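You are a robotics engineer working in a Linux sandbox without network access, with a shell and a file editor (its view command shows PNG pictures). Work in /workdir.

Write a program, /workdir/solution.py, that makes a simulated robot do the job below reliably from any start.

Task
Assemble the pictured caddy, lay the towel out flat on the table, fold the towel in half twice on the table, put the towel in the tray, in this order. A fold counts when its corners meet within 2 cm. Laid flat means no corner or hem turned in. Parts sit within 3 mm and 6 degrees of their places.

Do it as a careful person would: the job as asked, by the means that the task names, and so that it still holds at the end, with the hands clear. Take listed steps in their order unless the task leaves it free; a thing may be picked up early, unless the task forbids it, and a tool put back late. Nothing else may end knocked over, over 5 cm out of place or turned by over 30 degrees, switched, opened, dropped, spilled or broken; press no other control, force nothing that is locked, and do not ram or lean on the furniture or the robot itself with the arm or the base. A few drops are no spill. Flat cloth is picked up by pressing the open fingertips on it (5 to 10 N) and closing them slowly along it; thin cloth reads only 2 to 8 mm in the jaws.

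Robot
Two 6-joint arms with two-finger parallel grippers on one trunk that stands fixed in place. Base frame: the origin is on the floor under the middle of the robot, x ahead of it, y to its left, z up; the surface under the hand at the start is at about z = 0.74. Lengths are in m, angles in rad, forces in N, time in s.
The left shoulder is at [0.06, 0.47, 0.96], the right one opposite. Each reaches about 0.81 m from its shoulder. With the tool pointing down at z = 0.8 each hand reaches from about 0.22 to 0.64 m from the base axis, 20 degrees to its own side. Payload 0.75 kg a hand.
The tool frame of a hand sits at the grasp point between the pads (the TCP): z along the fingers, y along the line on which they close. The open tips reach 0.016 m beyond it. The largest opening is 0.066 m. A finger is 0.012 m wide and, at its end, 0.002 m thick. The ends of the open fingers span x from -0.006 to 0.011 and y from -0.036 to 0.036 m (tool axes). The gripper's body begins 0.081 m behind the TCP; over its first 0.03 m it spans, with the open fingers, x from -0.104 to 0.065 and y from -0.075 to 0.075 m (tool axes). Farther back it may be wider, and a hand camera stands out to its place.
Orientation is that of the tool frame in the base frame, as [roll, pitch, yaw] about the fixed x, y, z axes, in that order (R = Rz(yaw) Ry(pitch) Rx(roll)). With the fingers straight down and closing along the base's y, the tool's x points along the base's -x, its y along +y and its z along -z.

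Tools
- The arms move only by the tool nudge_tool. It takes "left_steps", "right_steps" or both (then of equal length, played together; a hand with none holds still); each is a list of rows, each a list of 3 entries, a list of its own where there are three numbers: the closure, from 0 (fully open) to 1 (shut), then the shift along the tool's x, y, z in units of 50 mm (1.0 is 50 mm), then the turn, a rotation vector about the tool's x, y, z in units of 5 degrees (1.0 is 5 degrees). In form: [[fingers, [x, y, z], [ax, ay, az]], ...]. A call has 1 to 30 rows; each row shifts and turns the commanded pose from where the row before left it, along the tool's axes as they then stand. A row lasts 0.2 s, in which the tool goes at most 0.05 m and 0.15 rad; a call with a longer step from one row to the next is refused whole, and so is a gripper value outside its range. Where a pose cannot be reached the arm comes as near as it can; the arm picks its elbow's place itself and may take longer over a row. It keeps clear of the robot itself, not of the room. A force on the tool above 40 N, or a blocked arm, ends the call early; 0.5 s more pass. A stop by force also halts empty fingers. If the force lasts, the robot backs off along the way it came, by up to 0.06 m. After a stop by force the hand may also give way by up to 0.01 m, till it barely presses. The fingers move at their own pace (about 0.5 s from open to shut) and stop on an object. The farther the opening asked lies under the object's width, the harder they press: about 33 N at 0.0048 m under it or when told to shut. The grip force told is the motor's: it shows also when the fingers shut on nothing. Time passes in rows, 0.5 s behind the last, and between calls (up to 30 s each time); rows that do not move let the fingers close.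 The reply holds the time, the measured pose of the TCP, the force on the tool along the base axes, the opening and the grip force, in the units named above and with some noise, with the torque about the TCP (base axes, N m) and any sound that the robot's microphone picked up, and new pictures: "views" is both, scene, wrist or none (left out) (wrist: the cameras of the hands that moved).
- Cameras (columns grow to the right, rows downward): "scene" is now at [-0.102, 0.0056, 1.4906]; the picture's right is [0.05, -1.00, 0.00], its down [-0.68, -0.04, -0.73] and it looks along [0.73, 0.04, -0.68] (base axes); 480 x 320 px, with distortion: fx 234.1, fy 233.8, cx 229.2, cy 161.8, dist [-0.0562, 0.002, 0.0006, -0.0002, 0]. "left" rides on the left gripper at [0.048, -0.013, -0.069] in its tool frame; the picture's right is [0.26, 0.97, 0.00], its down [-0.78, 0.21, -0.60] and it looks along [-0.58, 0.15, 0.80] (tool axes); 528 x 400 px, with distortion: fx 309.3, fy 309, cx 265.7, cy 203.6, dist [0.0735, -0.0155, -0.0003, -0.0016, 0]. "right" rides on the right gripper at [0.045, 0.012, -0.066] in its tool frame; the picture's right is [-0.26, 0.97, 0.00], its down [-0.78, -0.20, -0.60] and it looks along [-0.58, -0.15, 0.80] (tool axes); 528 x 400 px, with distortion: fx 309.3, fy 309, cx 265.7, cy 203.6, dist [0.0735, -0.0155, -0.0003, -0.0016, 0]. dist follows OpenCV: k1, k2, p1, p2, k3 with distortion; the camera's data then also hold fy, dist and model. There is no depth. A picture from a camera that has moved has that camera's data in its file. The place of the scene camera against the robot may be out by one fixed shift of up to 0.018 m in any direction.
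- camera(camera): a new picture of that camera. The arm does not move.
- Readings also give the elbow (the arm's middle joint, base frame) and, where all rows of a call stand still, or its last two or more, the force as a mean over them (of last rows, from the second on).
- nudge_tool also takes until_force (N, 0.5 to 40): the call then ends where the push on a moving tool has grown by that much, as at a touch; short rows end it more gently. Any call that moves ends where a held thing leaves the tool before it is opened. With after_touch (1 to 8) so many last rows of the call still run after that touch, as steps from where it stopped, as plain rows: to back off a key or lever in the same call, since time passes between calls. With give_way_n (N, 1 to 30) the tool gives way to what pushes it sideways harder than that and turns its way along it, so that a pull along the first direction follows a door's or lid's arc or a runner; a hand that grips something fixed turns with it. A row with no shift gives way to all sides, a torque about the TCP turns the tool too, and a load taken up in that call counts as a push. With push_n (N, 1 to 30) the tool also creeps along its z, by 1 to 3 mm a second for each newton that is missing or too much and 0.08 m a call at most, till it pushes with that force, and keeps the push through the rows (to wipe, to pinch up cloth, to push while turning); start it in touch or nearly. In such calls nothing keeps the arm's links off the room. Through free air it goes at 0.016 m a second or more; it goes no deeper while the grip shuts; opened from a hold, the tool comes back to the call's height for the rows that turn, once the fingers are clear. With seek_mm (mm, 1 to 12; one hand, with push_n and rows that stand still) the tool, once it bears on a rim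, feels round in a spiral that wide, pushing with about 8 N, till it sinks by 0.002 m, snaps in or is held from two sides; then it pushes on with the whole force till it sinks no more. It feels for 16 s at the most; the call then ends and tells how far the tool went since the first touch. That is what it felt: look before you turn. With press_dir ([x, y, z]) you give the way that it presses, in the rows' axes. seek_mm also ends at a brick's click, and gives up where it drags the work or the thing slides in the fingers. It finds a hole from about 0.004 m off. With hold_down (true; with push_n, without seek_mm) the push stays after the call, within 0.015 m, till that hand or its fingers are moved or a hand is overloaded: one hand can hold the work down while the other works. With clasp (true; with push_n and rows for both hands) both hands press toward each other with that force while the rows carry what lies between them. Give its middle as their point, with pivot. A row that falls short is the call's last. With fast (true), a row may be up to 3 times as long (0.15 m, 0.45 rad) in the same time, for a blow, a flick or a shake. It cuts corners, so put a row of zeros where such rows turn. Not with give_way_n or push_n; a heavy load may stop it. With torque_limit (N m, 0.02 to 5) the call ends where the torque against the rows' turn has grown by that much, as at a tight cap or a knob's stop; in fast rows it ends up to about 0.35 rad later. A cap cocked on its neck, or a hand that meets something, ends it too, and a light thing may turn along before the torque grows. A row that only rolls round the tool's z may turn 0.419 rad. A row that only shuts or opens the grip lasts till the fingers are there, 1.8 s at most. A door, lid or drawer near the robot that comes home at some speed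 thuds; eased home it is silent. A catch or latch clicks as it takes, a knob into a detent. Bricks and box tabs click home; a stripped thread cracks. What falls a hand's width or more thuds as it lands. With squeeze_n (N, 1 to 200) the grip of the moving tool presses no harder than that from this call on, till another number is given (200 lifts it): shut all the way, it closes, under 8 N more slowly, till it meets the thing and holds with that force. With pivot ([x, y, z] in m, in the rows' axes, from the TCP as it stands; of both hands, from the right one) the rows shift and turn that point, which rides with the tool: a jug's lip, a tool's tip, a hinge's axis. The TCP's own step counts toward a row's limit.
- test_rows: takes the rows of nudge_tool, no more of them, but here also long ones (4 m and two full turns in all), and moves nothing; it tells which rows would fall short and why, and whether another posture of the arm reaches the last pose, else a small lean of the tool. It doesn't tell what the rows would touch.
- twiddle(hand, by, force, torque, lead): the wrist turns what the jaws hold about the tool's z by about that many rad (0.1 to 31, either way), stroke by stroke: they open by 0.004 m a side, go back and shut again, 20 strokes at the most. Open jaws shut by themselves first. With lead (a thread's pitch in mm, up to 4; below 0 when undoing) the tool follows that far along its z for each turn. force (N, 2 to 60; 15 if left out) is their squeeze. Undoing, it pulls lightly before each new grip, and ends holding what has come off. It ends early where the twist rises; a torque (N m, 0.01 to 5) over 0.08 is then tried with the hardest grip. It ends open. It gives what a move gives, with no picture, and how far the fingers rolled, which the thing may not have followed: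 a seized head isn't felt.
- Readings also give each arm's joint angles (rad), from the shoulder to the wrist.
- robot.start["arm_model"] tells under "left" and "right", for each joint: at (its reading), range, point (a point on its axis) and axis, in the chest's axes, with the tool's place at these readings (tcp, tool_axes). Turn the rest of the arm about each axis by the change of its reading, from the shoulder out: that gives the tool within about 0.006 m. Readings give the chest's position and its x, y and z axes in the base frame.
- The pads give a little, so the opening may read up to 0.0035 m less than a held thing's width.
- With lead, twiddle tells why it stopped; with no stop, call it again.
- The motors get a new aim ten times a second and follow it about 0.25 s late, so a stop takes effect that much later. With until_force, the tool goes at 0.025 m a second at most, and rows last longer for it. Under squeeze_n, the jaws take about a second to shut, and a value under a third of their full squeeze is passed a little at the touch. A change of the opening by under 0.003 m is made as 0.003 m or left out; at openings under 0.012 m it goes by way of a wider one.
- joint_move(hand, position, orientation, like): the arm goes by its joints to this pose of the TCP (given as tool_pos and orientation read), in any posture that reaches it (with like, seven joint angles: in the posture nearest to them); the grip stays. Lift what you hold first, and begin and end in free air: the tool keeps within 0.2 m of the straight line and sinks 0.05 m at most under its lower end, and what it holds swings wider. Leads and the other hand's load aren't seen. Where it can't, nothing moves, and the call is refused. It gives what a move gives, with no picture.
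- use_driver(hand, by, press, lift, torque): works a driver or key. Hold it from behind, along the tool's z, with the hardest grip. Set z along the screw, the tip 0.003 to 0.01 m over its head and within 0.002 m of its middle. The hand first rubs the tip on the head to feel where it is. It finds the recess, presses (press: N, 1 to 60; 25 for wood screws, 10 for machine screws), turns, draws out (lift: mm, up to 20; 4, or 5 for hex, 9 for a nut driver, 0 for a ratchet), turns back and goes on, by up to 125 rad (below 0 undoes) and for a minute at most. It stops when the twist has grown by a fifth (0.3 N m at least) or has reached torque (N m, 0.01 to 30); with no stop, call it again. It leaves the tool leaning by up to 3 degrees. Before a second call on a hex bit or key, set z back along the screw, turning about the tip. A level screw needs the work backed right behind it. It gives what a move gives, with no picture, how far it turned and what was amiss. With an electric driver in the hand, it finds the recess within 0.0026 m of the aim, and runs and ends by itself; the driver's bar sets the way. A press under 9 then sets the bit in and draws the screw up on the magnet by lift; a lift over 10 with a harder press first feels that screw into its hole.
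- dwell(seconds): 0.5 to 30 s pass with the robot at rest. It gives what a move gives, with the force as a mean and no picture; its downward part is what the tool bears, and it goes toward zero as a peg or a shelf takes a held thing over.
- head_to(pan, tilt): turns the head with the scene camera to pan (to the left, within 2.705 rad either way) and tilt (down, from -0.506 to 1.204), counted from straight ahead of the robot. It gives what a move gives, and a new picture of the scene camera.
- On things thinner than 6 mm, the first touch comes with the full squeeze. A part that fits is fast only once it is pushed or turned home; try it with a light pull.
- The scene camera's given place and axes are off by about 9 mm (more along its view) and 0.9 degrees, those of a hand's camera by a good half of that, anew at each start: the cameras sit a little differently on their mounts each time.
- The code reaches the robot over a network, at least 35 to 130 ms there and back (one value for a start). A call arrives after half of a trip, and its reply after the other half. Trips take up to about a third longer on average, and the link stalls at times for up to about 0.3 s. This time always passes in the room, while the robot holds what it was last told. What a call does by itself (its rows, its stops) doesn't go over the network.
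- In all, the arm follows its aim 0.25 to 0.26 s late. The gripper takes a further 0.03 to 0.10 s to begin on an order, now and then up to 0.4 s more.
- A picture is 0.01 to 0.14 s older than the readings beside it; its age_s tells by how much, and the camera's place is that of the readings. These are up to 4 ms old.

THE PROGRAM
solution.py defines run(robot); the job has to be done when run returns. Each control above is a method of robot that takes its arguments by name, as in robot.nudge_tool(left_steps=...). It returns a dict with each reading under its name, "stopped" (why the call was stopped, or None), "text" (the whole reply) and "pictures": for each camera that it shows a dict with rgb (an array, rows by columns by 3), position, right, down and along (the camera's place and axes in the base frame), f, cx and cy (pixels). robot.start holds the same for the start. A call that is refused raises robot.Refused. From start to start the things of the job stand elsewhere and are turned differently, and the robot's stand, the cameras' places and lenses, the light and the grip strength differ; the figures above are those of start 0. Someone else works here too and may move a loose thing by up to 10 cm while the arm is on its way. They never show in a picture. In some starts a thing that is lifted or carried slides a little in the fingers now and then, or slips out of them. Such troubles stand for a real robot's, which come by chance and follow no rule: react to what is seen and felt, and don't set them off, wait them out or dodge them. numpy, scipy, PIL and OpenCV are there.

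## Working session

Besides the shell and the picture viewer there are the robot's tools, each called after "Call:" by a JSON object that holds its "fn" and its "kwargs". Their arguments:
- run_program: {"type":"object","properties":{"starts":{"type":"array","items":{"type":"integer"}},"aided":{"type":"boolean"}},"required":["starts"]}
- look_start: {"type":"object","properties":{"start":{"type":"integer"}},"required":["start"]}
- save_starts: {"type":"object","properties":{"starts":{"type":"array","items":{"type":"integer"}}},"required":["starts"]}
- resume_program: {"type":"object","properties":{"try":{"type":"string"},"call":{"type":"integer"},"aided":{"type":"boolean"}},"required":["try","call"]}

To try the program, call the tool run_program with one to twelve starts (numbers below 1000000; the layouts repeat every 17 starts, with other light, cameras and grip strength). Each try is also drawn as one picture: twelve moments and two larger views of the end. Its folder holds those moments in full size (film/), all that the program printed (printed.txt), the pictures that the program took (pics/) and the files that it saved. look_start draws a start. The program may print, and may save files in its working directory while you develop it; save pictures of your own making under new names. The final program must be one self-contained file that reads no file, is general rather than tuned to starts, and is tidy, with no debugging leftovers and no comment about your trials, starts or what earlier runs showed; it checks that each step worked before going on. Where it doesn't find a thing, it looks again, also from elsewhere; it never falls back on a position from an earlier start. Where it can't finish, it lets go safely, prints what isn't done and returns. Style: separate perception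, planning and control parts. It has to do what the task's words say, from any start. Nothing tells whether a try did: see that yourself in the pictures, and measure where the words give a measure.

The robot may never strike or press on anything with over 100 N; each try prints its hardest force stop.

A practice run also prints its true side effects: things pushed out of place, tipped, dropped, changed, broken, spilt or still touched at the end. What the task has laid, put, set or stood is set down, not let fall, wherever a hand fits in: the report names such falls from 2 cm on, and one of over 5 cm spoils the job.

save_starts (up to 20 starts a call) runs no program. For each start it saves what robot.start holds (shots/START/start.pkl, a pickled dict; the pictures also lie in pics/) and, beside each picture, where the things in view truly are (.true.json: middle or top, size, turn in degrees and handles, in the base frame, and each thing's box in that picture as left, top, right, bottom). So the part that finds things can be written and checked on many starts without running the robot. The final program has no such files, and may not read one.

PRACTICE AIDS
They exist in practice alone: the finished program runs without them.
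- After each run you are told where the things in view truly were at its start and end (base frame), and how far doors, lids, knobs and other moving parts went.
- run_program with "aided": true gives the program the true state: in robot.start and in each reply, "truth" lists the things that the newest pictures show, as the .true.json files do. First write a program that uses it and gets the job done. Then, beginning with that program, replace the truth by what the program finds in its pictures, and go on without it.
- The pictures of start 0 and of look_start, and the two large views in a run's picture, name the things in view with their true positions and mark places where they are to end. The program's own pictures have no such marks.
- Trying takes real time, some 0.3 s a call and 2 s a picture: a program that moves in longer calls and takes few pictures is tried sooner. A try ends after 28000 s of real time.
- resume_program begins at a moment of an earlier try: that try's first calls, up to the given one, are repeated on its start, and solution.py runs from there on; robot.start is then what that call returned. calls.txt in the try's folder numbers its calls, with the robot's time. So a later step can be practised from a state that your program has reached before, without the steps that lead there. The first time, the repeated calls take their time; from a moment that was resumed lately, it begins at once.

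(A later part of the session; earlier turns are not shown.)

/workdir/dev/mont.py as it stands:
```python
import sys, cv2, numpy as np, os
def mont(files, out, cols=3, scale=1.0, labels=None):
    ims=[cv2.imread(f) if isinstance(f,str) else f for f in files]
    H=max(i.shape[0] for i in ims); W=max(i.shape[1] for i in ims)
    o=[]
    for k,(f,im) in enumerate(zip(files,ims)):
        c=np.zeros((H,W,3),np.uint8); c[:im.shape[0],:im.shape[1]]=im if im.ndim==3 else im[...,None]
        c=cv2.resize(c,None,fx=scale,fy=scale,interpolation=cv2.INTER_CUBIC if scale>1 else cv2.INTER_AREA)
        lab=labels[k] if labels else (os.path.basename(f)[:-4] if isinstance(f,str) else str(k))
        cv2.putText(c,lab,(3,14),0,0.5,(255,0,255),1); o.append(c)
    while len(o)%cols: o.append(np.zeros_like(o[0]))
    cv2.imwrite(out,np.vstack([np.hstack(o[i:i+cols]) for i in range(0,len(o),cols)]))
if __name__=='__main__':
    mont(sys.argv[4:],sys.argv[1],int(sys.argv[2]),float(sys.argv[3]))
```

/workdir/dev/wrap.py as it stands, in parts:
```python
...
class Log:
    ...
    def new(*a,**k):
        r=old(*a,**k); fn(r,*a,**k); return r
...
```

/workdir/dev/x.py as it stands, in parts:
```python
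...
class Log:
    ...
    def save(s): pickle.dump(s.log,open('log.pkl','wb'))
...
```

```bash
cd /workdir; grep -n "ROBOT_TIME\|REAL_TIME" src/*.py; grep -n "def checked_extent" -A45 src/24_cloth.py; grep -n "def lies_neatly" -A32 src/54_towel.py; grep -n "def stow" -A60 src/54_towel.py; grep -n "lies_neatly" src/*.py; cat src/60_run.py; grep -n "out of reach" -B25 -A25 src/52_caddy.py
```

```text
src/50_task.py:5:ROBOT_TIME, REAL_TIME = 1450.0, 3720.0  # how long the job may take, by the robot's clock and by the computer's
src/50_task.py:23:        return ROBOT_TIME * (1 - max(self.rig.reading["t"] / ROBOT_TIME, (time.time() - self.began) / REAL_TIME))
src/54_towel.py:686:        return (excess < np.add([0.007, 0.011], slack + 0.012 * (1 - self.place.time_left / ROBOT_TIME)**2)).all()
224:def checked_extent(view, middle):
225-    """The width and the length of the folded towel at a place, by its red checks, which show also in the white tray."""
226-    chart = Chart(middle[:2] - 0.2, middle[:2] + 0.2, 0.001)
227-    red = shrunk(chart.merge([view], [redness(view)], CLOTH + 0.006)[0] > -0.05, 1)
228-    labels = cv2.connectedComponents(np.uint8(grown(red, 24)))[1]
229-    if not red.any():
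230-        raise Failure("the towel is not in view")
231-    return np.sort(cv2.minAreaRect(np.float32(chart.xy[red & (labels == np.bincount(labels[red]).argmax())]))[1])
232-
233-
234-def side_lengths(corners):
235-    return np.linalg.norm(np.roll(corners, -1, 0) - corners, axis=1)
236-
237-
238-class Sheet:
239-    """The towel seen as a quadrangle. Its corners are in the order near left, near right, far
240-    right, far left; `axis` is the heading of its longer sides, and `flaw` the farthest that the
241-    outline lies from the quadrangle's sides."""
242-
243-    def __init__(self, outline):
244-        contour = outline.contour
245-        box = cv2.boxPoints(cv2.minAreaRect(np.float32(contour))).astype(float)
246-        box = np.array(sorted(box, key=lambda corner: (bearing(corner - box.mean(0)) - np.pi / 2) % (2 * np.pi)))
247-        sides = unit(np.roll(box, -1, 0) - box)
248-        self.tips = [outline.tip_toward(bearing(outward)) for outward in np.roll(sides, 1, 0) - sides]
249-        self.corners = np.array([outline.corner(tip.place, bearing(before), bearing(-after))
250-                                 for tip, before, after in zip(self.tips, np.roll(sides, 1, 0), sides)])
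251-        self.sides = side_lengths(self.corners)
252-        self.yaw = bearing(self.corners[[0, 3]].mean(0) - self.corners[[1, 2]].mean(0)) - np.pi / 2
253-        self.axis = self.yaw + np.pi / 2 * (self.sides[::2].sum() > self.sides[1::2].sum())
254-        self.outline, self.flaw = outline, outline.distance_from(self.corners)
255-
256-    def measures(self, across, ahead, tolerance=0.028):
257-        """Whether it is a rectangle of about this size."""
258-        errors = np.reshape(self.sides - [across, ahead] * 2, (2, 2))
259-        return max(np.abs(errors.mean(0)).max(), np.abs(errors).max() / 1.6, self.flaw) < tolerance
260-
261-
262-class Hem:
263-    """The near side of a towel that is spread out somehow: its left and right corner, and how far
264-    it strays from a straight line between them."""
265-
266-    def __init__(self, outline, yaw):
267-        self.tips = [outline.tip_toward(yaw + side * 2.4) for side in (1, -1)]
268-        self.corners = np.array([tip.place for tip in self.tips])
269-        self.length = length(self.corners[0] - self.corners[1])
680:    def lies_neatly(self, arm, outline, slack=0.0):
681-        """Whether the layers of the twice folded towel lie on each other: if not, it is the larger for
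682-        it. The less time there is for starting over, the more will do."""
683-        middle = outline.contour.mean(0)
684-        excess = checked_extent(self.look_down(arm, middle, 0.42), middle) - [TOWEL_WIDTH / 2, TOWEL_LENGTH / 2]
685-        self.place.rest(arm)
686-        return (excess < np.add([0.007, 0.011], slack + 0.012 * (1 - self.place.time_left / ROBOT_TIME)**2)).all()
687-
688-    def draw_into_tray(self, sheet):
689-        """Slides the tray beside the folded towel and draws that in; tries again as long as it still lies folded."""
690-        for _ in range(3):
691-            try:
692-                self.move_tray(self.beside(sheet), 0.012)
693-                return self.put_in_tray(self.sheet())
694-            except TROUBLES as trouble:
695-                report(trouble)
696-                self.withdraw(self.arms)
697-            sheet = self.sheet()
698-            if not sheet.measures(TOWEL_WIDTH / 2, TOWEL_LENGTH / 2) or self.place.in_tray(sheet.corners).any():
699-                break
700-
701-    def return_tray(self):
702-        for _ in range(3):
703-            try:
704-                self.survey()
705-                return self.move_tray(self.home, 0.025)
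706-            except TROUBLES as trouble:
707-                report(trouble)
708-                self.withdraw(self.arms)
709-
710-    def stow(self, sheet):
711-        """Puts the folded towel in the tray, which is slid nearer for that, and back again. While there
712-        is time to start over, only a neatly folded towel will do."""
710:    def stow(self, sheet):
711-        """Puts the folded towel in the tray, which is slid nearer for that, and back again. While there
712-        is time to start over, only a neatly folded towel will do."""
713-        sheet = self.turn_packet(sheet)
714-        if not self.lies_neatly(self.left, sheet.outline) and self.place.time_left > ATTEMPT_TIME:
715-            raise Failure("the corners of the folded towel do not meet")
716-        if length(self.place.tray.place - self.home[:3, 3]) > 0.06:
717-            self.home = self.place.tray.pose()
718-        try:
719-            self.draw_into_tray(sheet)
720-        finally:
721-            self.return_tray()
722-        outline = self.survey()
723-        if not self.place.in_tray(outline.contour, -0.005).all():
724-            raise Failure("the towel does not lie in the tray")
725-        if not self.lies_neatly(self.right, outline, 0.004):
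726-            raise Failure("the corners of the towel in the tray do not meet")
src/54_towel.py:680:    def lies_neatly(self, arm, outline, slack=0.0):
src/54_towel.py:714:        if not self.lies_neatly(self.left, sheet.outline) and self.place.time_left > ATTEMPT_TIME:
src/54_towel.py:725:        if not self.lies_neatly(self.right, outline, 0.004):
# ======================================================================================
# The whole job
# ======================================================================================

def assemble_caddy(place):
    Assembly(place).assemble()


def put_towel_away(place):
    """Lays the towel flat, folds it and puts it in the tray; starts over if it comes undone."""
    spreading, folding = Spreading(place), Folding(place)
    for attempt in itertools.count():
        outline = spreading.lay_flat(anew=attempt > 0)
        try:
            return folding.stow(folding.fold_twice(outline))
        except TROUBLES as trouble:
            folding.let_go()
            if place.time_left < ATTEMPT_TIME:
                raise
            report(trouble)


def run(robot):
    place, undone = Workplace(Rig(robot)), []
    try:
        place.calibrate()
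    except Failure as failure:
        print("nothing is done:", failure)
        return
    for name, job in (("the caddy", assemble_caddy), ("the towel", put_towel_away)):
        try:
            job(place)
        except TROUBLES as trouble:
            undone.append(f"{name} is not done: {trouble}")
            TowelHands(place).withdraw([place.rig.left, place.rig.right])
    print("; ".join(undone) or "done")
27-        """Poses at or under which a part that has been handled may be."""
28-        if part not in self.last_at:
29-            return []
30-        return [self.last_at[part]] + [self.caddy.pose() @ part.seat] * (part in self.tries)
31-
32-    def survey(self, swerve=0.0):
33-        """Finds the caddy and all parts, from above."""
34-        self.place.rest(self.arm, opening=OPENING)
35-        overview, middle = self.rig.look(), np.array([0.52, self.place.tray.place[1] - 0.28])
36-        views = [overview]
37-        for x, side in ((0.35, 1), (0.49, 1), (0.63, 1), (0.63, -1), (0.49, -1), (0.35, -1)):
38-            target = np.array([x, middle[1] + 0.04 * side, TABLE])
39-            tool = gaze(self.arm.camera.pose(), target + [-0.1 - 0.3 * (x - 0.35), 0.08 * side, 0.29], target, swerve)
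40-            views += self.rig.play(self.arm.plan().goto(tool), look=True)
41-        self.fixtures = [self.place.tray, self.place.leaflet]
42-        finder = PartFinder(views, self.fixtures, self.place.bare, middle, 0.36)
43-        self.fixtures.append(finder.board())
44-        self.caddy = finder.caddy(self.caddy)
45-        self.bodies = {part: finder.part(part.shape, self.hints(part)) for part in (PARTS[1], PARTS[2], PARTS[0], PARTS[3])
46-                       if part.shape not in self.caddy.cargo}
47-
48-    def go(self, tool, opening=None, look=False):
49-        """Takes the hand, with its load, low over the things on the table to a pose."""
50-        arm, joints = self.arm, self.arm.model.solve(tool)
51-        if joints is None:
52:            raise Failure("a place by the caddy is out of reach")
53-        up, over = Room(arm.model, self.others()).route(arm.joints, joints, self.bulk(opening))
54-        motion = arm.plan().line(arm.model.tool(up), 0.1).swing(over, opening=opening).line(tool, 0.1)
55-        return self.rig.play(motion, look=look)
56-
57-    def bulk(self, opening=None):
58-        """Points all over the gripper and its load, in the tool frame."""
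59-        points = gripper_points(max(self.arm.width, opening or 0))
60-        return np.vstack([points, apply(self.load.pose(), filled(self.load.shape.points))]) if self.load else points
61-
62-    def look_from(self, postures):
63-        return [self.go(self.arm.model.tool(joints), OPENING, look=True)[0] for joints in shortest_tour(self.arm.joints, postures)]
64-
65-    def look_round(self, middle):
66-        """Close views of a place from three sides."""
67-        level = max(middle[2] + 0.18, TABLE + 0.21)
68-        low, high = point(middle - [0.13, 0.12, 0], level), point(middle + [0.12, 0.12, 0], level + 0.02)
69-        return self.look_from(survey_postures(self.arm.model, self.arm.camera.pose(), [middle], low, high, 3))
70-
71-    def examine(self, part):
72-        """Finds a part anew, from close by."""
73-        body = self.bodies[part]
74-        views = self.look_round(body.middle)
75-        finder = PartFinder(views, self.others(body), self.place.bare, body.middle, 0.1)
76-        self.bodies[part] = finder.part(part.shape, [body.pose()])
77-
--
190-    def inspect(self, part):
191-        """Looks at a part that has been let go in the caddy, and at those that it may have shifted."""
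192-        middle = self.caddy.middle + 0.02 * UP
193-        views = self.look_round(middle + 0.7 * (self.bodies[part].middle - middle) * (part.shape is BRUSH))
194-        loose = [each for each in self.passed if not each.is_tight]
195-        for _ in range(2):
196-            self.track(part, views, RELEASED)
197-            self.caddy = refine(views, self.caddy, self.bodies.values(), 25, STANDING)
198-        self.judge(part, views)
199-        for other in loose:
200-            if other is not part and other.shape in self.caddy.cargo:
201-                self.bodies[other] = Body(other.shape, self.caddy.pose() @ self.caddy.cargo.pop(other.shape))
202-                self.judge(other, views)
203-
204-    def choose(self, part):
205-        """A transfer that takes a part to its seat or else to a place from where it can be taken
206-        there, and whether it is the first. Only if it has to be, the fingers brush other things."""
207-        body, goal = self.bodies[part], self.caddy.pose() @ part.seat
208-        spots = [body.middle[:2] * [0, 1] + [x, y] for y in np.arange(0, -0.3, -0.04) for x in (0.5, 0.44)]
209-        for margin in (0.002, -0.004):
210-            room = Room(self.arm.model, self.others(body), margin)
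211-            if transfer := room.transfer(part, body.pose(), goal):
212-                return *transfer, True
213-            if transfer := room.stopover(part, body.pose(), goal, spots):
214-                return *transfer, False
215:        raise Failure(f"the {part.name} is out of reach")
216-
217-    def move(self, part):
218-        """Takes a part one stage toward its seat."""
219-        if self.bodies[part].pose()[2, 2] < 0.95 or self.bodies[part].clarity < 1.3 * CLEAR:
220-            self.examine(part)
221-        if min(self.bodies[part].clarity, self.caddy.clarity) < CLEAR:
222-            raise Failure(f"the {part.name} or the caddy was not found")
223-        hold, start, end, direct = self.choose(part)
224-        self.pick_up(part, hold, start)
225-        if direct:
226-            self.tries[part] += 1
227-            self.insert(part, end)
228-            self.set_free(part, hold)
229-            self.inspect(part)
230-        else:
231-            self.check_load(part, self.go(shifted(end @ inverse(hold.frame), 0.02 * UP), look=True))
232-            self.set_down(self.tool_for(part, end))
233-            self.track(part, self.set_free(part, hold), Body.FREE)
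234-
235-    def put_back(self):
236-        """Sets whatever the hand holds down where it was taken, and raises the hand."""
237-        arm = self.arm
238-        if self.load:
239-            with contextlib.suppress(Failure):
240-                self.rig.call("dwell", seconds=0.5)
```

```bash
cd /workdir; for s in 34 37 40 30 32 33 38; do echo == $s; tail -n 6 runs/065_start$s/printed.txt | cut -c1-200; ls runs/065_start$s/pics | tail -n 6 | tr '\n' ' '; done; ls dev | tr '\n' ' '; ls runs/065_start34; diff <(grep -A40 "def checked_extent" dev/final_064.py 2>/dev/null) <(grep -A40 "def checked_extent" dev/final_065.py) | head -40
```

```text
== 34
trying again: a move ended early: stopped in row 9 (right hand): the force on the tool passed its limit at 40 N (the readings are from after the stop); the commanded pose is now the measured one
the towel is not done: the corners of the towel in the tray do not meet
512_scene.json 512_scene.png 513_scene.json 513_scene.png 514_right.json 514_right.png == 37
the towel is not done: the corners of the towel in the tray do not meet
534_scene.json 534_scene.png 535_scene.json 535_scene.png 536_right.json 536_right.png == 40
trying again: a move ended early: stopped in row 8 (right hand): the force on the tool passed its limit at 40 N (the readings are from after the stop); the commanded pose is now the measured one
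the towel is not done: the corners of the towel in the tray do not meet
437_scene.json 437_scene.png 438_scene.json 438_scene.png 439_right.json 439_right.png == 30
trying again: a move ended early: stopped in row 25 (right hand): the held thing left the tool; the commanded pose is now the measured one
trying again: a move ended early: stopped in row 8 (right hand): the force on the tool passed its limit at 40 N (the readings are from after the stop); the commanded pose is now the measured one
trying again: a move ended early: stopped in row 16 (right hand): the held thing left the tool; the commanded pose is now the measured one
the towel is not done: the corners of the towel in the tray do not meet
431_scene.json 431_scene.png 432_scene.json 432_scene.png 433_right.json 433_right.png == 32
the towel is not done: the corners of the towel in the tray do not meet
444_scene.json 444_scene.png 445_scene.json 445_scene.png 446_right.json 446_right.png == 33
trying again: a move ended early: it fell short
the towel is not done: the corners of the towel in the tray do not meet
545_scene.json 545_scene.png 546_scene.json 546_scene.png 547_right.json 547_right.png == 38
trying again: the soap grid does not go into its seat
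trying again: a move ended early: stopped in row 5 (right hand): the held thing left the tool; the commanded pose is now the measured one
trying again: a side of the towel could not be pinched up
the towel is not done: the corners of the towel in the tray do not meet
556_scene.json 556_scene.png 557_scene.json 557_scene.png 558_right.json 558_right.png D7.pkl P.pkl __pycache__ a.txt an1.py an1c.py an2.py an3.py an4.py an5.py an6.py an7.py build.py cache cache_old cal2_007_start0.pkl cal2_007_start10.pkl cal2_007_start18.pkl cal2_007_start8.pkl cal_003_start0.pkl cal_004_start5.pkl col.py cu.pkl cw.py d.py e.py ex.py exp fake.py fake2.py fake3.py final_065.py fing.pkl fing.py fing2.py fit0.py fit1.py fit2.py fl.py fl2.py fl3.py g.py last.py lib.py mont.py n.sh r.sh sc.py src_020 src_0400 src_0510 src_063 src_064 src_w11 sub.py t.py t10.py t100.py t101.py t102.py t103.py t104.py t11.py t110.py t111.py t112.py t12.py t120.py t121.py t122.py t123.py t124.py t125.py t126.py t127.py t128.py t129.py t13.py t130.py t131.py t132.py t133.py t134.py t135.py t136.py t14.py t15.py t16.py t17.py t18.py t19.py t2.py t20.py t21.py t22.py t23.py t24.py t25.py t26.py t27.py t28.py t29.py t3.py t30.py t31.py t32.py t33.py t34.py t35.py t36.py t37.py t38.py t39.py t4.py t40.py t41.py t42.py t43.py t44.py t45.py t46.py t47.py t48.py t5.py t50.py t51.py t52.py t53.py t54.py t55.py t56.py t57.py t58.py t59.py t6.py t60.py t61.py t62.py t63.py t64.py t65.py t66.py t67.py t68.py t7.py t70.py t71.py t71b.py t72.py t73.py t74.py t75.py t76.py t77.py t78.py t79.py t8.py t80.py t81.py t82.py t83.py t84.py t85.py t86.py t87.py t88.py t89.py t9.py t90.py t91.py t92.py t93.py t94.py t95.py t96.py t97.py t98.py t99.py tw.py wrap.py x.py calls.txt
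film
film.png
pics
printed.txt
solution.py
0a1,41
> def checked_extent(view, middle):
>     """The width and the length of the folded towel at a place, by its red checks, which show also in the white tray."""
>     chart = Chart(middle[:2] - 0.2, middle[:2] + 0.2, 0.001)
>     red = shrunk(chart.merge([view], [redness(view)], CLOTH + 0.006)[0] > -0.05, 1)
>     labels = cv2.connectedComponents(np.uint8(grown(red, 24)))[1]
>     if not red.any():
>         raise Failure("the towel is not in view")
>     return np.sort(cv2.minAreaRect(np.float32(chart.xy[red & (labels == np.bincount(labels[red]).argmax())]))[1])
> 
> 
> def side_lengths(corners):
>     return np.linalg.norm(np.roll(corners, -1, 0) - corners, axis=1)
> 
> 
> class Sheet:
>     """The towel seen as a quadrangle. Its corners are in the order near left, near right, far
>     right, far left; `axis` is the heading of its longer sides, and `flaw` the farthest that the
>     outline lies from the quadrangle's sides."""
> 
>     def __init__(self, outline):
>         contour = outline.contour
>         box = cv2.boxPoints(cv2.minAreaRect(np.float32(contour))).astype(float)
>         box = np.array(sorted(box, key=lambda corner: (bearing(corner - box.mean(0)) - np.pi / 2) % (2 * np.pi)))
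>         sides = unit(np.roll(box, -1, 0) - box)
>         self.tips = [outline.tip_toward(bearing(outward)) for outward in np.roll(sides, 1, 0) - sides]
>         self.corners = np.array([outline.corner(tip.place, bearing(before), bearing(-after))
>                                  for tip, before, after in zip(self.tips, np.roll(sides, 1, 0), sides)])
>         self.sides = side_lengths(self.corners)
>         self.yaw = bearing(self.corners[[0, 3]].mean(0) - self.corners[[1, 2]].mean(0)) - np.pi / 2
>         self.axis = self.yaw + np.pi / 2 * (self.sides[::2].sum() > self.sides[1::2].sum())
>         self.outline, self.flaw = outline, outline.distance_from(self.corners)
> 
>     def measures(self, across, ahead, tolerance=0.028):
>         """Whether it is a rectangle of about this size."""
>         errors = np.reshape(self.sides - [across, ahead] * 2, (2, 2))
>         return max(np.abs(errors.mean(0)).max(), np.abs(errors).max() / 1.6, self.flaw) < tolerance
> 
> 
> class Hem:
```

```bash
cd /workdir; sed -i 's/^ROBOT_TIME, REAL_TIME = 1450.0, 3720.0/ROBOT_TIME, REAL_TIME = 9000.0, 24000.0/' src/50_task.py; python3 dev/build.py final; cat dev/t136.py; echo ----; cat dev/t135.py | head -50; echo ----; grep -n "def redness" -A14 src/*.py; grep -n "class Chart" -A40 src/*.py | cut -d- -f3- | head -70; grep -n "def assemble" -A42 src/52_caddy.py | cut -d- -f2-; cat runs/065_start34/pics/514_right.json | head -c 700; grep -n "def look_down" -A14 src/*.py | cut -d- -f3-
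python3 - <<'E'
from PIL import Image
import glob
ims=[]
for s in (34,37,40,30,32,33,38,31):
    f=sorted(glob.glob(f'runs/065_start{s}/pics/*_right.png'))[-1]
    ims.append(Image.open(f).convert('RGB'))
M=Image.new('RGB',(528*4,800))
for i,im in enumerate(ims): M.paste(im,((i%4)*528,(i//4)*400))
M.save('dev/m_final.png')
E
```

```text
from d import *
import re
def ext(view,middle,thr,grow):
    chart = Chart(middle[:2] - 0.2, middle[:2] + 0.2, 0.001)
    red = shrunk(chart.merge([view], [redness(view)+thr], CLOTH + 0.006)[0] > 0, 1)
    labels = cv2.connectedComponents(np.uint8(grown(red, grow)))[1]
    return (np.sort(cv2.minAreaRect(np.float32(chart.xy[red & (labels == np.bincount(labels[red]).argmax())]))[1])*1000).round().astype(int).tolist()
for s in sys.argv[1:]:
    rig,V,T=load(f'064_start{s}'); L=open(f'/workdir/runs/064_start{s}/notes.txt').read().split('\n'); c=None
    for l in L:
        if (m:=re.match(r'  packet (\[\[.*\]\])',l)): c=np.array(eval(m[1])).mean(0)/1000
        if l.startswith('END') or l.startswith('TRAY #'): c=rig.w.tray.place[:2]
        if (m:=re.match(r'EXTENT (\[.*?\]) # (\d+)',l)):
            v=max([v for cam in ('left','right') for v in V[cam] if v.call<=int(m[2])],key=lambda v:v.call)
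            print(s,m[1],[ext(v,c,t,g) for t,g in ((0,28),(.03,28),(.06,20),(.06,12))])
----
import pickle,sys,numpy as np
for s,a,b in (('10',370,379),('9',270,280)):
    f=open(f'/workdir/runs/064_start{s}/log.pkl','rb'); i=-1
    while i<b:
        n,k,r=pickle.load(f); i+=1
        if i>=a:
            t={x['name']:x for x in r.get('truth',[])}.get('tray')
            print(s,i,n,len(k.get('left_steps',k.get('right_steps',[]))),*[np.round(r.get(q,0),3).tolist() for q in ('left_tool_pos','left_ft_force','left_grip_width','right_tool_pos','right_ft_force','right_grip_width')],t and (t.get('centre') or t.get('top'),t.get('yaw')))
----
src/24_cloth.py:9:def redness(view):
src/24_cloth.py-10-    """Above 0 on the towel's red checks, however the light is tinted."""
src/24_cloth.py-11-    return view.tones[..., 0] - view.tones[..., 1] * WHITE[0] / WHITE[1] - 0.14
src/24_cloth.py-12-
src/24_cloth.py-13-
src/24_cloth.py-14-def clothness(view, chart, bare):
src/24_cloth.py-15-    """0 on the wood, 1 on the towel, whose red and white checks are both bluer than the wood.
src/24_cloth.py-16-    Both levels are taken from where the view shows the bare cells of a chart."""
src/24_cloth.py-17-    blue = view.tones[..., 1] / WHITE[1]
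src/24_cloth.py-18-    levels, count = chart.merge([view], [blue], CLOTH)
src/24_cloth.py-19-    seen, checks = bare & (count > 0), shrunk(chart.merge([view], [redness(view)], CLOTH)[0] > 0, 1)
src/24_cloth.py-20-    cloth = levels[seen & ~checks & grown(checks & seen, round(0.008 / chart.cell))]
src/24_cloth.py-21-    cloth = max(np.median(cloth), 0.65) if len(cloth) else 1.0
src/24_cloth.py-22-    wood = levels[seen & (levels < cloth - 0.4)]
src/24_cloth.py-23-    wood = np.median(wood) if len(wood) else cloth - 0.8
src/22_things.py:53:class Chart:
    """A map of a part of the table, seen from straight above."""

    def __init__(self, low, high, cell):
        self.low, self.cell = np.array(low[:2], float), cell
        xs, ys = (np.arange(a, b, cell) for a, b in zip(low[:2], high[:2]))
        self.xy = np.stack(np.meshgrid(xs, ys, indexing="ij"), -1)
        self.shape = self.xy.shape[:2]

    def cells(self, points):
        """Column and row of points."""
        return ((np.asarray(points)[..., :2] - self.low) / self.cell)[..., ::-1]

    def places(self, cells):
        return np.asarray(cells, float)[..., ::-1] * self.cell + self.low

    def pixels(self, view, z):
        return view.project(np.dstack([self.xy, np.full(self.shape, z)]))

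    def merge(self, views, images, z, least=False):
        """The mean (or the least) of what the views' images show at height z, and how many
        views show it."""
        pixels = [self.pixels(view, z) for view in views]
        seen = np.array([lookup(view.clear, own) for view, own in zip(views, pixels)])
        values = np.array([sample(image.astype(np.float32), own) for image, own in zip(images, pixels)])
        count = np.float32(seen.sum(0))
        if least:
            return values.min(0, where=seen, initial=1e6) * (count > 0), count
        return (values * seen).sum(0) / np.maximum(count, 1), count

    def match(self, evidence, line, yaws, margin):
        """Where a footprint fits best, with evidence inside it and none in a margin round it.
        Returns the score (1 at best), the place and the yaw."""
        half = int((np.linalg.norm(line[:, :2], axis=1).max() + margin) / self.cell) + 2
        best = (-np.inf, None, None)
        for yaw in yaws:
            inside = np.zeros((2 * half + 1,) * 2, np.uint8)
            fill_hull(inside, (line @ rot_z(yaw).T)[:, 1::-1] / self.cell + half)
            rim = grown(inside, round(margin / self.cell)) & (inside == 0)
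            template = np.float32(inside / inside.sum() - rim / rim.sum()) / 2
            scores = cv2.filter2D(np.float32(evidence), -1, template, borderType=cv2.BORDER_CONSTANT)
252:    def assemble(self):
        """Puts in the parts in the leaflet's order. After any trouble it looks at everything anew."""
        lost, surveys = True, 0
        for _ in range(MOVES):
            try:
                if lost:
                    self.put_back()
                    self.survey(0.5 * (surveys > 0) * (-1)**surveys)
                    lost, surveys = False, surveys + 1
                self.move(self.missing()[0])
            except TROUBLES as trouble:
                lost = True
                report(trouble)
            if not self.missing():
                break
        self.put_back()
        self.place.rest(self.arm, opening=OPENING)
        if self.missing():
            raise Failure(f"the {self.missing()[0].name} could not be put in its place")
{"position": [0.4805, -0.1966, 1.1685], "right": [0.9551, 0.2954, 0.0219], "down": [0.2789, -0.922, 0.2688], "along": [0.0996, -0.2507, -0.9629], "f": 309.3, "cx": 265.7, "cy": 203.6, "fy": 309.0, "dist": [0.0735, -0.0155, -0.0003, -0.0016, 0], "model": "radial", "age_s": 0.042}src/54_towel.py:71:    def look_down(self, arm, place, height):
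        """A hand's view of a place on the table."""
        joints = viewing(arm.model, arm.camera.pose(), point(place, TABLE), arm.joints, height)
        return self.rig.play(arm.plan().swing(joints, 0.25, opening=OPENING), look=True)[0]

    def edge_pinch(self, arm, outline, lines, swerve, bite, **limits):
        """The pose for a bite at the cloth's edge, about along one of some lines: (cost, place on
        the cloth, heading into it)."""
        options = []
        for cost, inner, inward in lines:
            for more, way in swerves(inward, swerve):
                fingers = outline.border(inner, way) + np.outer([bite.outer, bite.outer + bite.opening], heading(way)[:2])
                if self.place.bare(fingers, 0.018).all():
                    options.append((cost + more, fingers.mean(0), way))
        return pinch_pose(arm.model, options, TABLE + 0.0007, bite.tilt, bite.sweep, **limits)
```

View /workdir/dev/m_final.png

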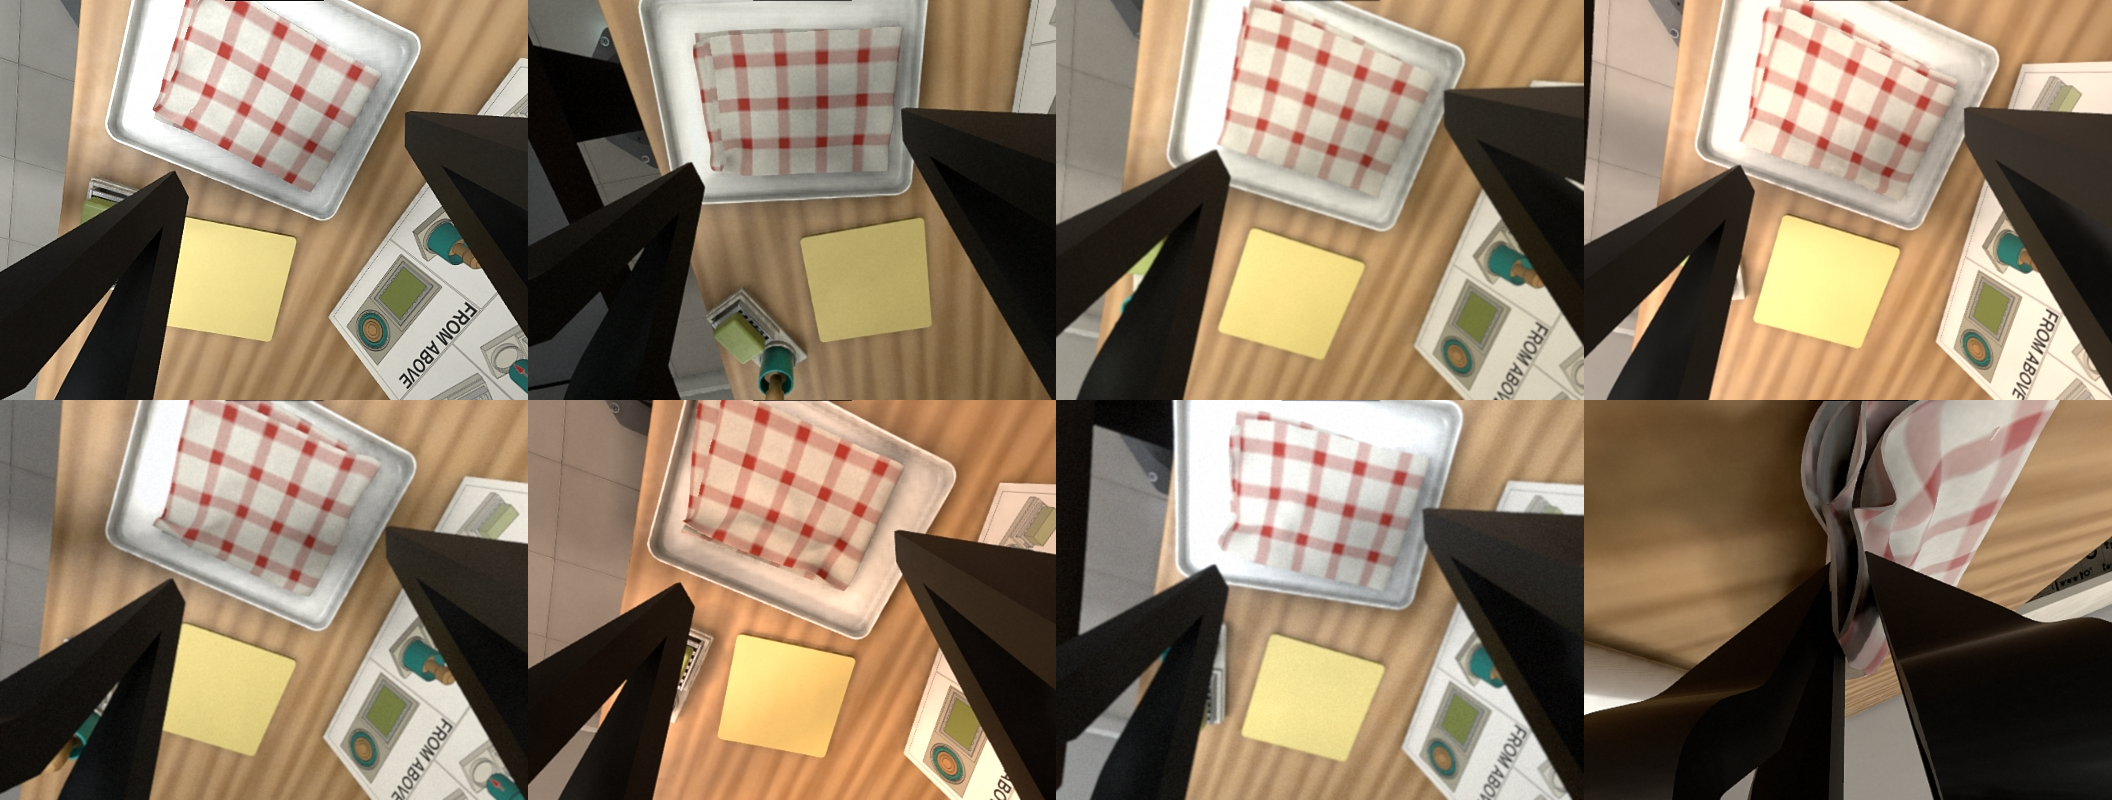

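```bash
cd /workdir; grep -n "^class View" -A62 solution.py | cut -d- -f2- | head -90; grep -n "WHITE" solution.py | head -20; grep -n "^CLOTH\|^TABLE\|TOWEL_WIDTH, \|^TOWEL_\|^MOVES\|CLOTH =" solution.py; grep -n "def in_tray" -A8 solution.py; grep -n "^def viewing" -A22 solution.py; grep -n "^class Outline" -A32 solution.py; cat dev/d.py
```

```text
306:class View:
    """One picture. Its pose follows the calibration of the camera that took it, but for a small error."""

    def __init__(self, camera, picture, joints=None, width=None):
        self.camera, self.joints, self.width = camera, joints, width
        self.error = Unknown(0.006, 0.006, 0.006, 0.002, 0.002, 0.002)
        self.rgb = picture["rgb"]
        self.smooth = cv2.GaussianBlur(self.rgb.astype(np.float32), (0, 0), 0.8)
        self.tones = tones(self.smooth) - camera.wood
        if camera.wood.any():
            self.tones[(self.smooth[..., 0] > 248) & (self.smooth[..., 2] > 200), :2] = WHITE  # overexposed
        self.clear = self.unhidden()

    def tool(self):
        return np.eye(4) if self.joints is None else self.camera.model.tool(self.joints)

    def pose(self):
        return self.tool() @ self.camera.pose() @ small_pose(self.error.value)

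    def eye(self):
        return self.pose()[:3, 3]

    def project(self, points):
        """Pixels of points in the base frame; those behind the camera land far outside."""
        local = apply(inverse(self.pose()), points)
        return np.where(local[..., 2:] > 0.005, self.camera.project(local), -1e4)

    def rays(self, pixels):
        return self.camera.rays(pixels) @ self.pose()[:3, :3].T

    def unhidden(self):
        """Mask of the pixels that show neither the black arms nor this hand's fingers."""
        value = cv2.GaussianBlur(self.rgb.max(2), (0, 0), 1.0)
        dark = (value < 0.27 * np.percentile(value, 90)) & (self.tones[..., 0] > -0.5)
        hidden = grown(shrunk(dark, 2 if self.joints is None else 5), 2 if self.joints is None else 5)
        hidden = hidden.astype(np.uint8)
        if self.joints is not None:
            for side in (1, -1):
                back, end, inner = finger_lines(np.sign(self.camera.seat[1, 3]), side)
                points = np.vstack([back, end, inner, 2 * back[0] - back[1], 2 * inner[1] - inner[0]])
                fill_hull(hidden, self.project(apply(self.tool(), points + [0, side * self.width / 2, 0])))
        hidden[[0, 1, -1]] = hidden[:, [0, -1]] = 1
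        return ~grown(hidden, 2 if self.joints is None else 4)

    def likeness(self, colour, tolerance):
        """From 1 where a pixel has this colour to 0 where it is far from it."""
        offset = (self.tones[..., :2] - np.float32(colour)) / tolerance
        return np.exp(-0.5 * (offset**2).sum(2))


def wood_tone(view):
    """The colour of the table top in this picture: the commonest warm colour on it."""
    grid = np.stack(np.meshgrid(np.arange(0.33, 0.75, 0.005), np.arange(-0.9, 0.36, 0.005), [TABLE]), -1)
    pixels = view.project(grid.reshape(-1, 3))
    colours = sample(view.tones, pixels[lookup(view.clear, pixels)][None])[0, :, :2]
    centre = np.median(colours[colours[:, 0] > np.percentile(colours[:, 0], 70)], 0)
    for _ in range(4):
        centre = colours[np.linalg.norm(colours - centre, axis=1) < 0.1].mean(0)
    return np.float32([*centre, 0])


class Shape:
    """A thing's form: convex solids that make its outline, and rims that show inside it. The
215:WOOD, WHITE = (0.0, 0.0), (-0.2, -0.27)  # colours, counted from that of the table top
316:            self.tones[(self.smooth[..., 0] > 248) & (self.smooth[..., 2] > 200), :2] = WHITE  # overexposed
658:TRAY = Shape(WHITE, [rounded_box(0.155, 0.12, TRAY_SIZE[2], 0.002, 0.02)])
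662:CADDY = Shape(WHITE,
669:GRID = Shape(WHITE, [prism(0.039, 0.028, 0.0188, 0.0198)],
675:LEAFLET = Shape(WHITE, [np.array([[x, y, z] for x, z in ((0, 0), (0.135, 0.265), (0.139, 0.263), (0.004, 0)) for y in (-0.21, 0.21)])])
728:    return np.clip(view.tones[..., :2] @ np.float32(WHITE) / np.dot(WHITE, WHITE), 0, 1)
739:    images = [view.likeness(WHITE, 0.11) > 0.5 for view in views]
879:                free &= (behind < (-0.035 if shape.colour == WHITE else -0.005)) | (np.abs(aside) > 0.23 + 0.6 * behind)
933:    return view.tones[..., 0] - view.tones[..., 1] * WHITE[0] / WHITE[1] - 0.14
939:    blue = view.tones[..., 1] / WHITE[1]
16:TABLE = 0.74        # height of the table top
676:TABLE_EDGE = Shape(WOOD, [], [np.linspace([0.0, 0.0, 0.0], [0.0, -1.0, 0.0], 40)])
927:CLOTH = TABLE + 0.002  # height of flat cloth
928:TOWEL_LENGTH, TOWEL_WIDTH = 0.468, 0.33
2104:MOVES = 26    # the most moves that are spent on the parts
2829:                if outline.area > 0.96 * TOWEL_LENGTH * TOWEL_WIDTH and Sheet(outline).measures(TOWEL_LENGTH, TOWEL_WIDTH, 0.038):
2031:    def in_tray(self, places, margin=0.0):
2032-        return (np.abs(own_places(self.tray, places)) < TRAY_SIZE[:2] / 2 - margin).all(-1)
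2033-
2034-    def floor(self, places):
2035-        """The heights that are safely above the table and the tray."""
2036-        return TABLE + np.where(self.in_tray(places, -0.035), TRAY_SIZE[2] + 0.004, 0.012)
2037-
2038-    def follow_tray(self, view):
2039-        """Finds the tray anew if a view shows that it has been moved."""
1283:def viewing(model, eye_in_tool, target, start, height):
1284-    """The posture nearest to `start` from which the hand's camera looks down on a place as steeply as it can."""
1285-    homeward = unit(point(model.shoulder[:2, 3] - target[:2], 0))
1286-    for back in np.arange(0, 0.3, 0.02):
1287-        postures = [model.solve(gaze(eye_in_tool, target + back * homeward + height * UP, target, roll)) for roll in np.linspace(-2, 2, 9)]
1288-        if postures := [joints for joints in postures if comfortable(joints) and stretch(joints) < 0.595]:
1289-            return min(postures, key=lambda joints: length(joints - start))
1290-    raise Failure("no posture from which to look")
1291-
1292-
1293-def shortest_tour(start, postures):
1294-    """The postures in an order that always goes on to the nearest."""
1295-    postures, tour = list(postures), [start]
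1296-    while postures:
1297-        tour.append(postures.pop(int(np.argmin([length(q - tour[-1]) for q in postures]))))
1298-    return tour[1:]
1299-
1300-
1301-FINGER_ENDS = np.array([[-0.003, 0, FINGER_TIP], [0.009, 0, FINGER_TIP]])
1302-HOUSING = np.array(list(itertools.product(np.linspace(-0.104, 0.065, 5), np.linspace(-0.075, 0.075, 5), (-0.081, -0.111))))
1303-
1304-
1305-def fingertips(tool):
982:class Outline:
983-    """The towel's outline on a chart of the table, as far as the views show it."""
984-
985-    STEP = 0.001  # distance between the points of the contour
986-
987-    def __init__(self, views, chart, table):
988-        """`table` tells which places lie on the table, and at which of them it is bare."""
989-        top, bare = table.covers(chart.xy), table.bare(chart.xy)
990-        for eye in map(View.eye, views):
991-            bare &= ~table.in_tray(chart.xy + (eye[:2] - chart.xy) * TRAY_SIZE[2] / (eye[2] - TABLE), -0.004)
992-        share, count = chart.merge(views, [clothness(view, chart, bare) for view in views], CLOTH, least=True)
993-        self.red = chart.merge(views, [redness(view) for view in views], CLOTH)[0]
994-        self.chart, self.seen, self.known = chart, count > 0, (count > 0) & bare
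995-        checks = shrunk(self.red > 0, 1) & top
996-        red = grown(checks, round(0.054 / chart.cell))
997-        beyond_sheen = grown(shrunk(share > 0.78, round(0.002 / chart.cell)), round(0.006 / chart.cell))
998-        cloth = np.where(self.known, red, shrunk(red, round(0.05 / chart.cell))) & top & beyond_sheen & (share > 0.5)
999-        cloth |= grown(checks, 1) & grown(cloth, round(0.012 / chart.cell)) & top
1000-        found, labels = cv2.connectedComponents(np.uint8(cloth))
1001-        red_areas = np.bincount(labels[self.red > 0], minlength=found + 1)[1:] * chart.cell**2
1002-        if red_areas.max() < 0.0001:
1003-            raise Failure("the towel is not in view")
1004-        self.mask = labels == 1 + red_areas.argmax()
1005-        border = max(cv2.findContours(np.uint8(self.mask), cv2.RETR_EXTERNAL, cv2.CHAIN_APPROX_NONE)[0], key=len)
1006-        border = gaussian_filter1d(np.float32(chart.places(border[:, 0])), 1.0, axis=0, mode="wrap")
1007-        self.area = cv2.contourArea(border)
1008-        closed = np.vstack([border, border[:1]])
1009-        run = np.r_[0, np.cumsum(np.linalg.norm(np.diff(closed, axis=0), axis=1))]
1010-        self.contour = np.stack([np.interp(np.arange(0, run[-1], self.STEP), run, c) for c in closed.T], -1)
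1011-        self.sure = lookup(shrunk(np.pad(self.known, 1), 2)[1:-1, 1:-1], chart.cells(self.contour))
1012-
1013-    def tip_at(self, index, reach=0.035):
1014-        return Tip(self.contour, index, round(reach / self.STEP))
from lib import *
import pickle,glob,json,time,os,sys
from mont import mont
np.set_printoptions(precision=3,suppress=True,linewidth=200)
def readlog(run):
    p=glob.glob(f'/workdir/runs/{run}*/log.pkl') if not os.path.isdir(f'/workdir/runs/{run}') else [f'/workdir/runs/{run}/log.pkl']
    f=open(p[0],'rb'); L=[]
    while True:
        try: L.append(pickle.load(f))
        except Exception: break
    return L[0] if isinstance(L[0],list) else L
class Rb: pass
def load(run):
    L=readlog(run); r=Rb(); r.start=L[0][2]; num=(run if 'start' in run else glob.glob(f'/workdir/runs/{run}*')[0]).split('start')[-1]; k0=f'/workdir/dev/cache/start_{num}.pkl'
    if r.start['t']>0: r.start=pickle.load(open(k0 if os.path.exists(k0) else f'/workdir/shots/{num}/start.pkl','rb'))
    rig=Rig(r); w=rig.w=Workplace(rig)
    if os.path.exists(f'/workdir/dev/cache/h{num}.pkl') and int(run[:3])>19:
        vals,poses,w.toMine,rig.camera.seat,rig.camera.wood=pickle.load(open(f'/workdir/dev/cache/h{num}.pkl','rb'))
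    else: vals,poses,w.toMine=pickle.load(open(f'/workdir/dev/cache/{num}.pkl','rb'))
    for u,v in zip(rig.left.model.unknowns+rig.right.model.unknowns+[rig.camera.mount],vals): u.value[:]=v
    w.tray,w.near_edge,w.left_edge=[Body(s,p) for s,p in zip((TRAY,TABLE_EDGE,TABLE_EDGE),poses)]
    V={'scene':[],'left':[],'right':[]}; T={}
    for i,(n,k,rep) in enumerate(L):
        rig.reading.update(rep); T={**T,**{t['name']:t for t in rep.get('truth',[])}}
        for c,p in rep.get('pictures',{}).items():
            v=View(rig.camera,p) if c=='scene' else getattr(rig,c).view(p); v.call=i; v.truth=T; V[c].append(v)
    return rig,V,T
def bgr(v,sc=1,mask=False):
    im=np.ascontiguousarray(v.rgb[...,::-1]).copy()
    if mask: im[~v.clear]=im[~v.clear]//2+np.uint8([70,0,0])
    return cv2.resize(im,None,fx=sc,fy=sc,interpolation=cv2.INTER_CUBIC)
def dots(im,uv,col=(0,0,255),sc=1,r=1.):
    for u in uv:
        if abs(u).max()<3000: cv2.circle(im,tuple(np.round(((u+.5)*sc-.5)*16).astype(int)),int(r*16),col,-1,cv2.LINE_AA,4)
    return im
def show(v,matches,sc=1,mask=True):
    im=bgr(v,sc,mask)
    for e in matches:
        if e.view is v and len(e.points):
            ok=(abs(e.residuals())<1.3)&(e.weights>0); uv=v.camera.project(apply(e.relative(),e.points))
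            dots(im,uv[ok],(0,200,0),sc); dots(im,uv[~ok],(0,0,255),sc)
    return im
def tpose(t,off=0):
    return pose(rot_z(np.radians(t['yaw'])+off),point(t['centre'],t['foot_top_z'][0]))
def crop(v,P,half,sc):
    u=v.project(np.array(P,float)); M=np.float32([[sc,0,(half-u[0]+.5)*sc-.5],[0,sc,(half-u[1]+.5)*sc-.5]])
    return cv2.warpAffine(bgr(v),M,(int(2*half*sc),)*2,flags=cv2.INTER_CUBIC),lambda uv:uv@M[:,:2].T+M[:,2]
def bestviews(views,P,n,r=.03):
    sc=[]
    for v in views:
        uv=v.project(np.array(P)+circle(r,0)); sc.append(lookup(v.clear,uv).mean()**4/length(v.eye()-P))
    return [views[i] for i in np.argsort(sc)[::-1][:n]]
class Replay:
    class Refused(Exception): pass
    def __init__(s,run): s.L=readlog(run); s.start=s.L[0][2]; s.i=0; s.n=0; s.truth={t['name']:t for r in s.L for t in r[2].get('truth',[])}
    def __getattr__(s,n):
        def f(**k):
            s.i+=1
            assert s.L[s.i][0]==n,(s.i,n,s.L[s.i][0])
            while n=='nudge_tool' and 'views' in k and not s.L[s.i][2].get('pictures'): s.i+=1
            return s.L[s.i][2]
        return f

def topview(views,chart,z=.742):
    return np.uint8(np.dstack([chart.merge(views,[v.smooth[...,c] for v in views],z)[0] for c in (2,1,0)]))
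def flip(im): return np.ascontiguousarray(im[::-1,::-1])
def drawtips(o,views,sc=1,truth=None,tips=None):
    im=cv2.resize(topview(views,o.chart),None,fx=sc,fy=sc); c=o.chart.cells
    dots(im,c(o.contour[o.sure])[::3],(0,255,0),sc,.6); dots(im,c(o.contour[~o.sure])[::3],(255,0,0),sc,.6)
    for t in (o.tips() if tips is None else tips): dots(im,c([t.place+d*heading(t.inward)[:2] for d in (0,.004,.008,.012)]),(0,0,0),sc,1.5)
    if truth is not None: dots(im,c(truth),(255,0,255),sc,2)
    return flip(im)
def tile(ims,cols,name='a'):
    H=max(i.shape[0] for i in ims); W=max(i.shape[1] for i in ims); ims=[np.pad(i,((0,H-i.shape[0]+2),(0,W-i.shape[1]+2),(0,0))) for i in ims]
    ims+=[0*ims[0]]*(-len(ims)%cols); cv2.imwrite(f'/workdir/view/{name}.png',np.vstack([np.hstack(ims[i:i+cols]) for i in range(0,len(ims),cols)]))
```

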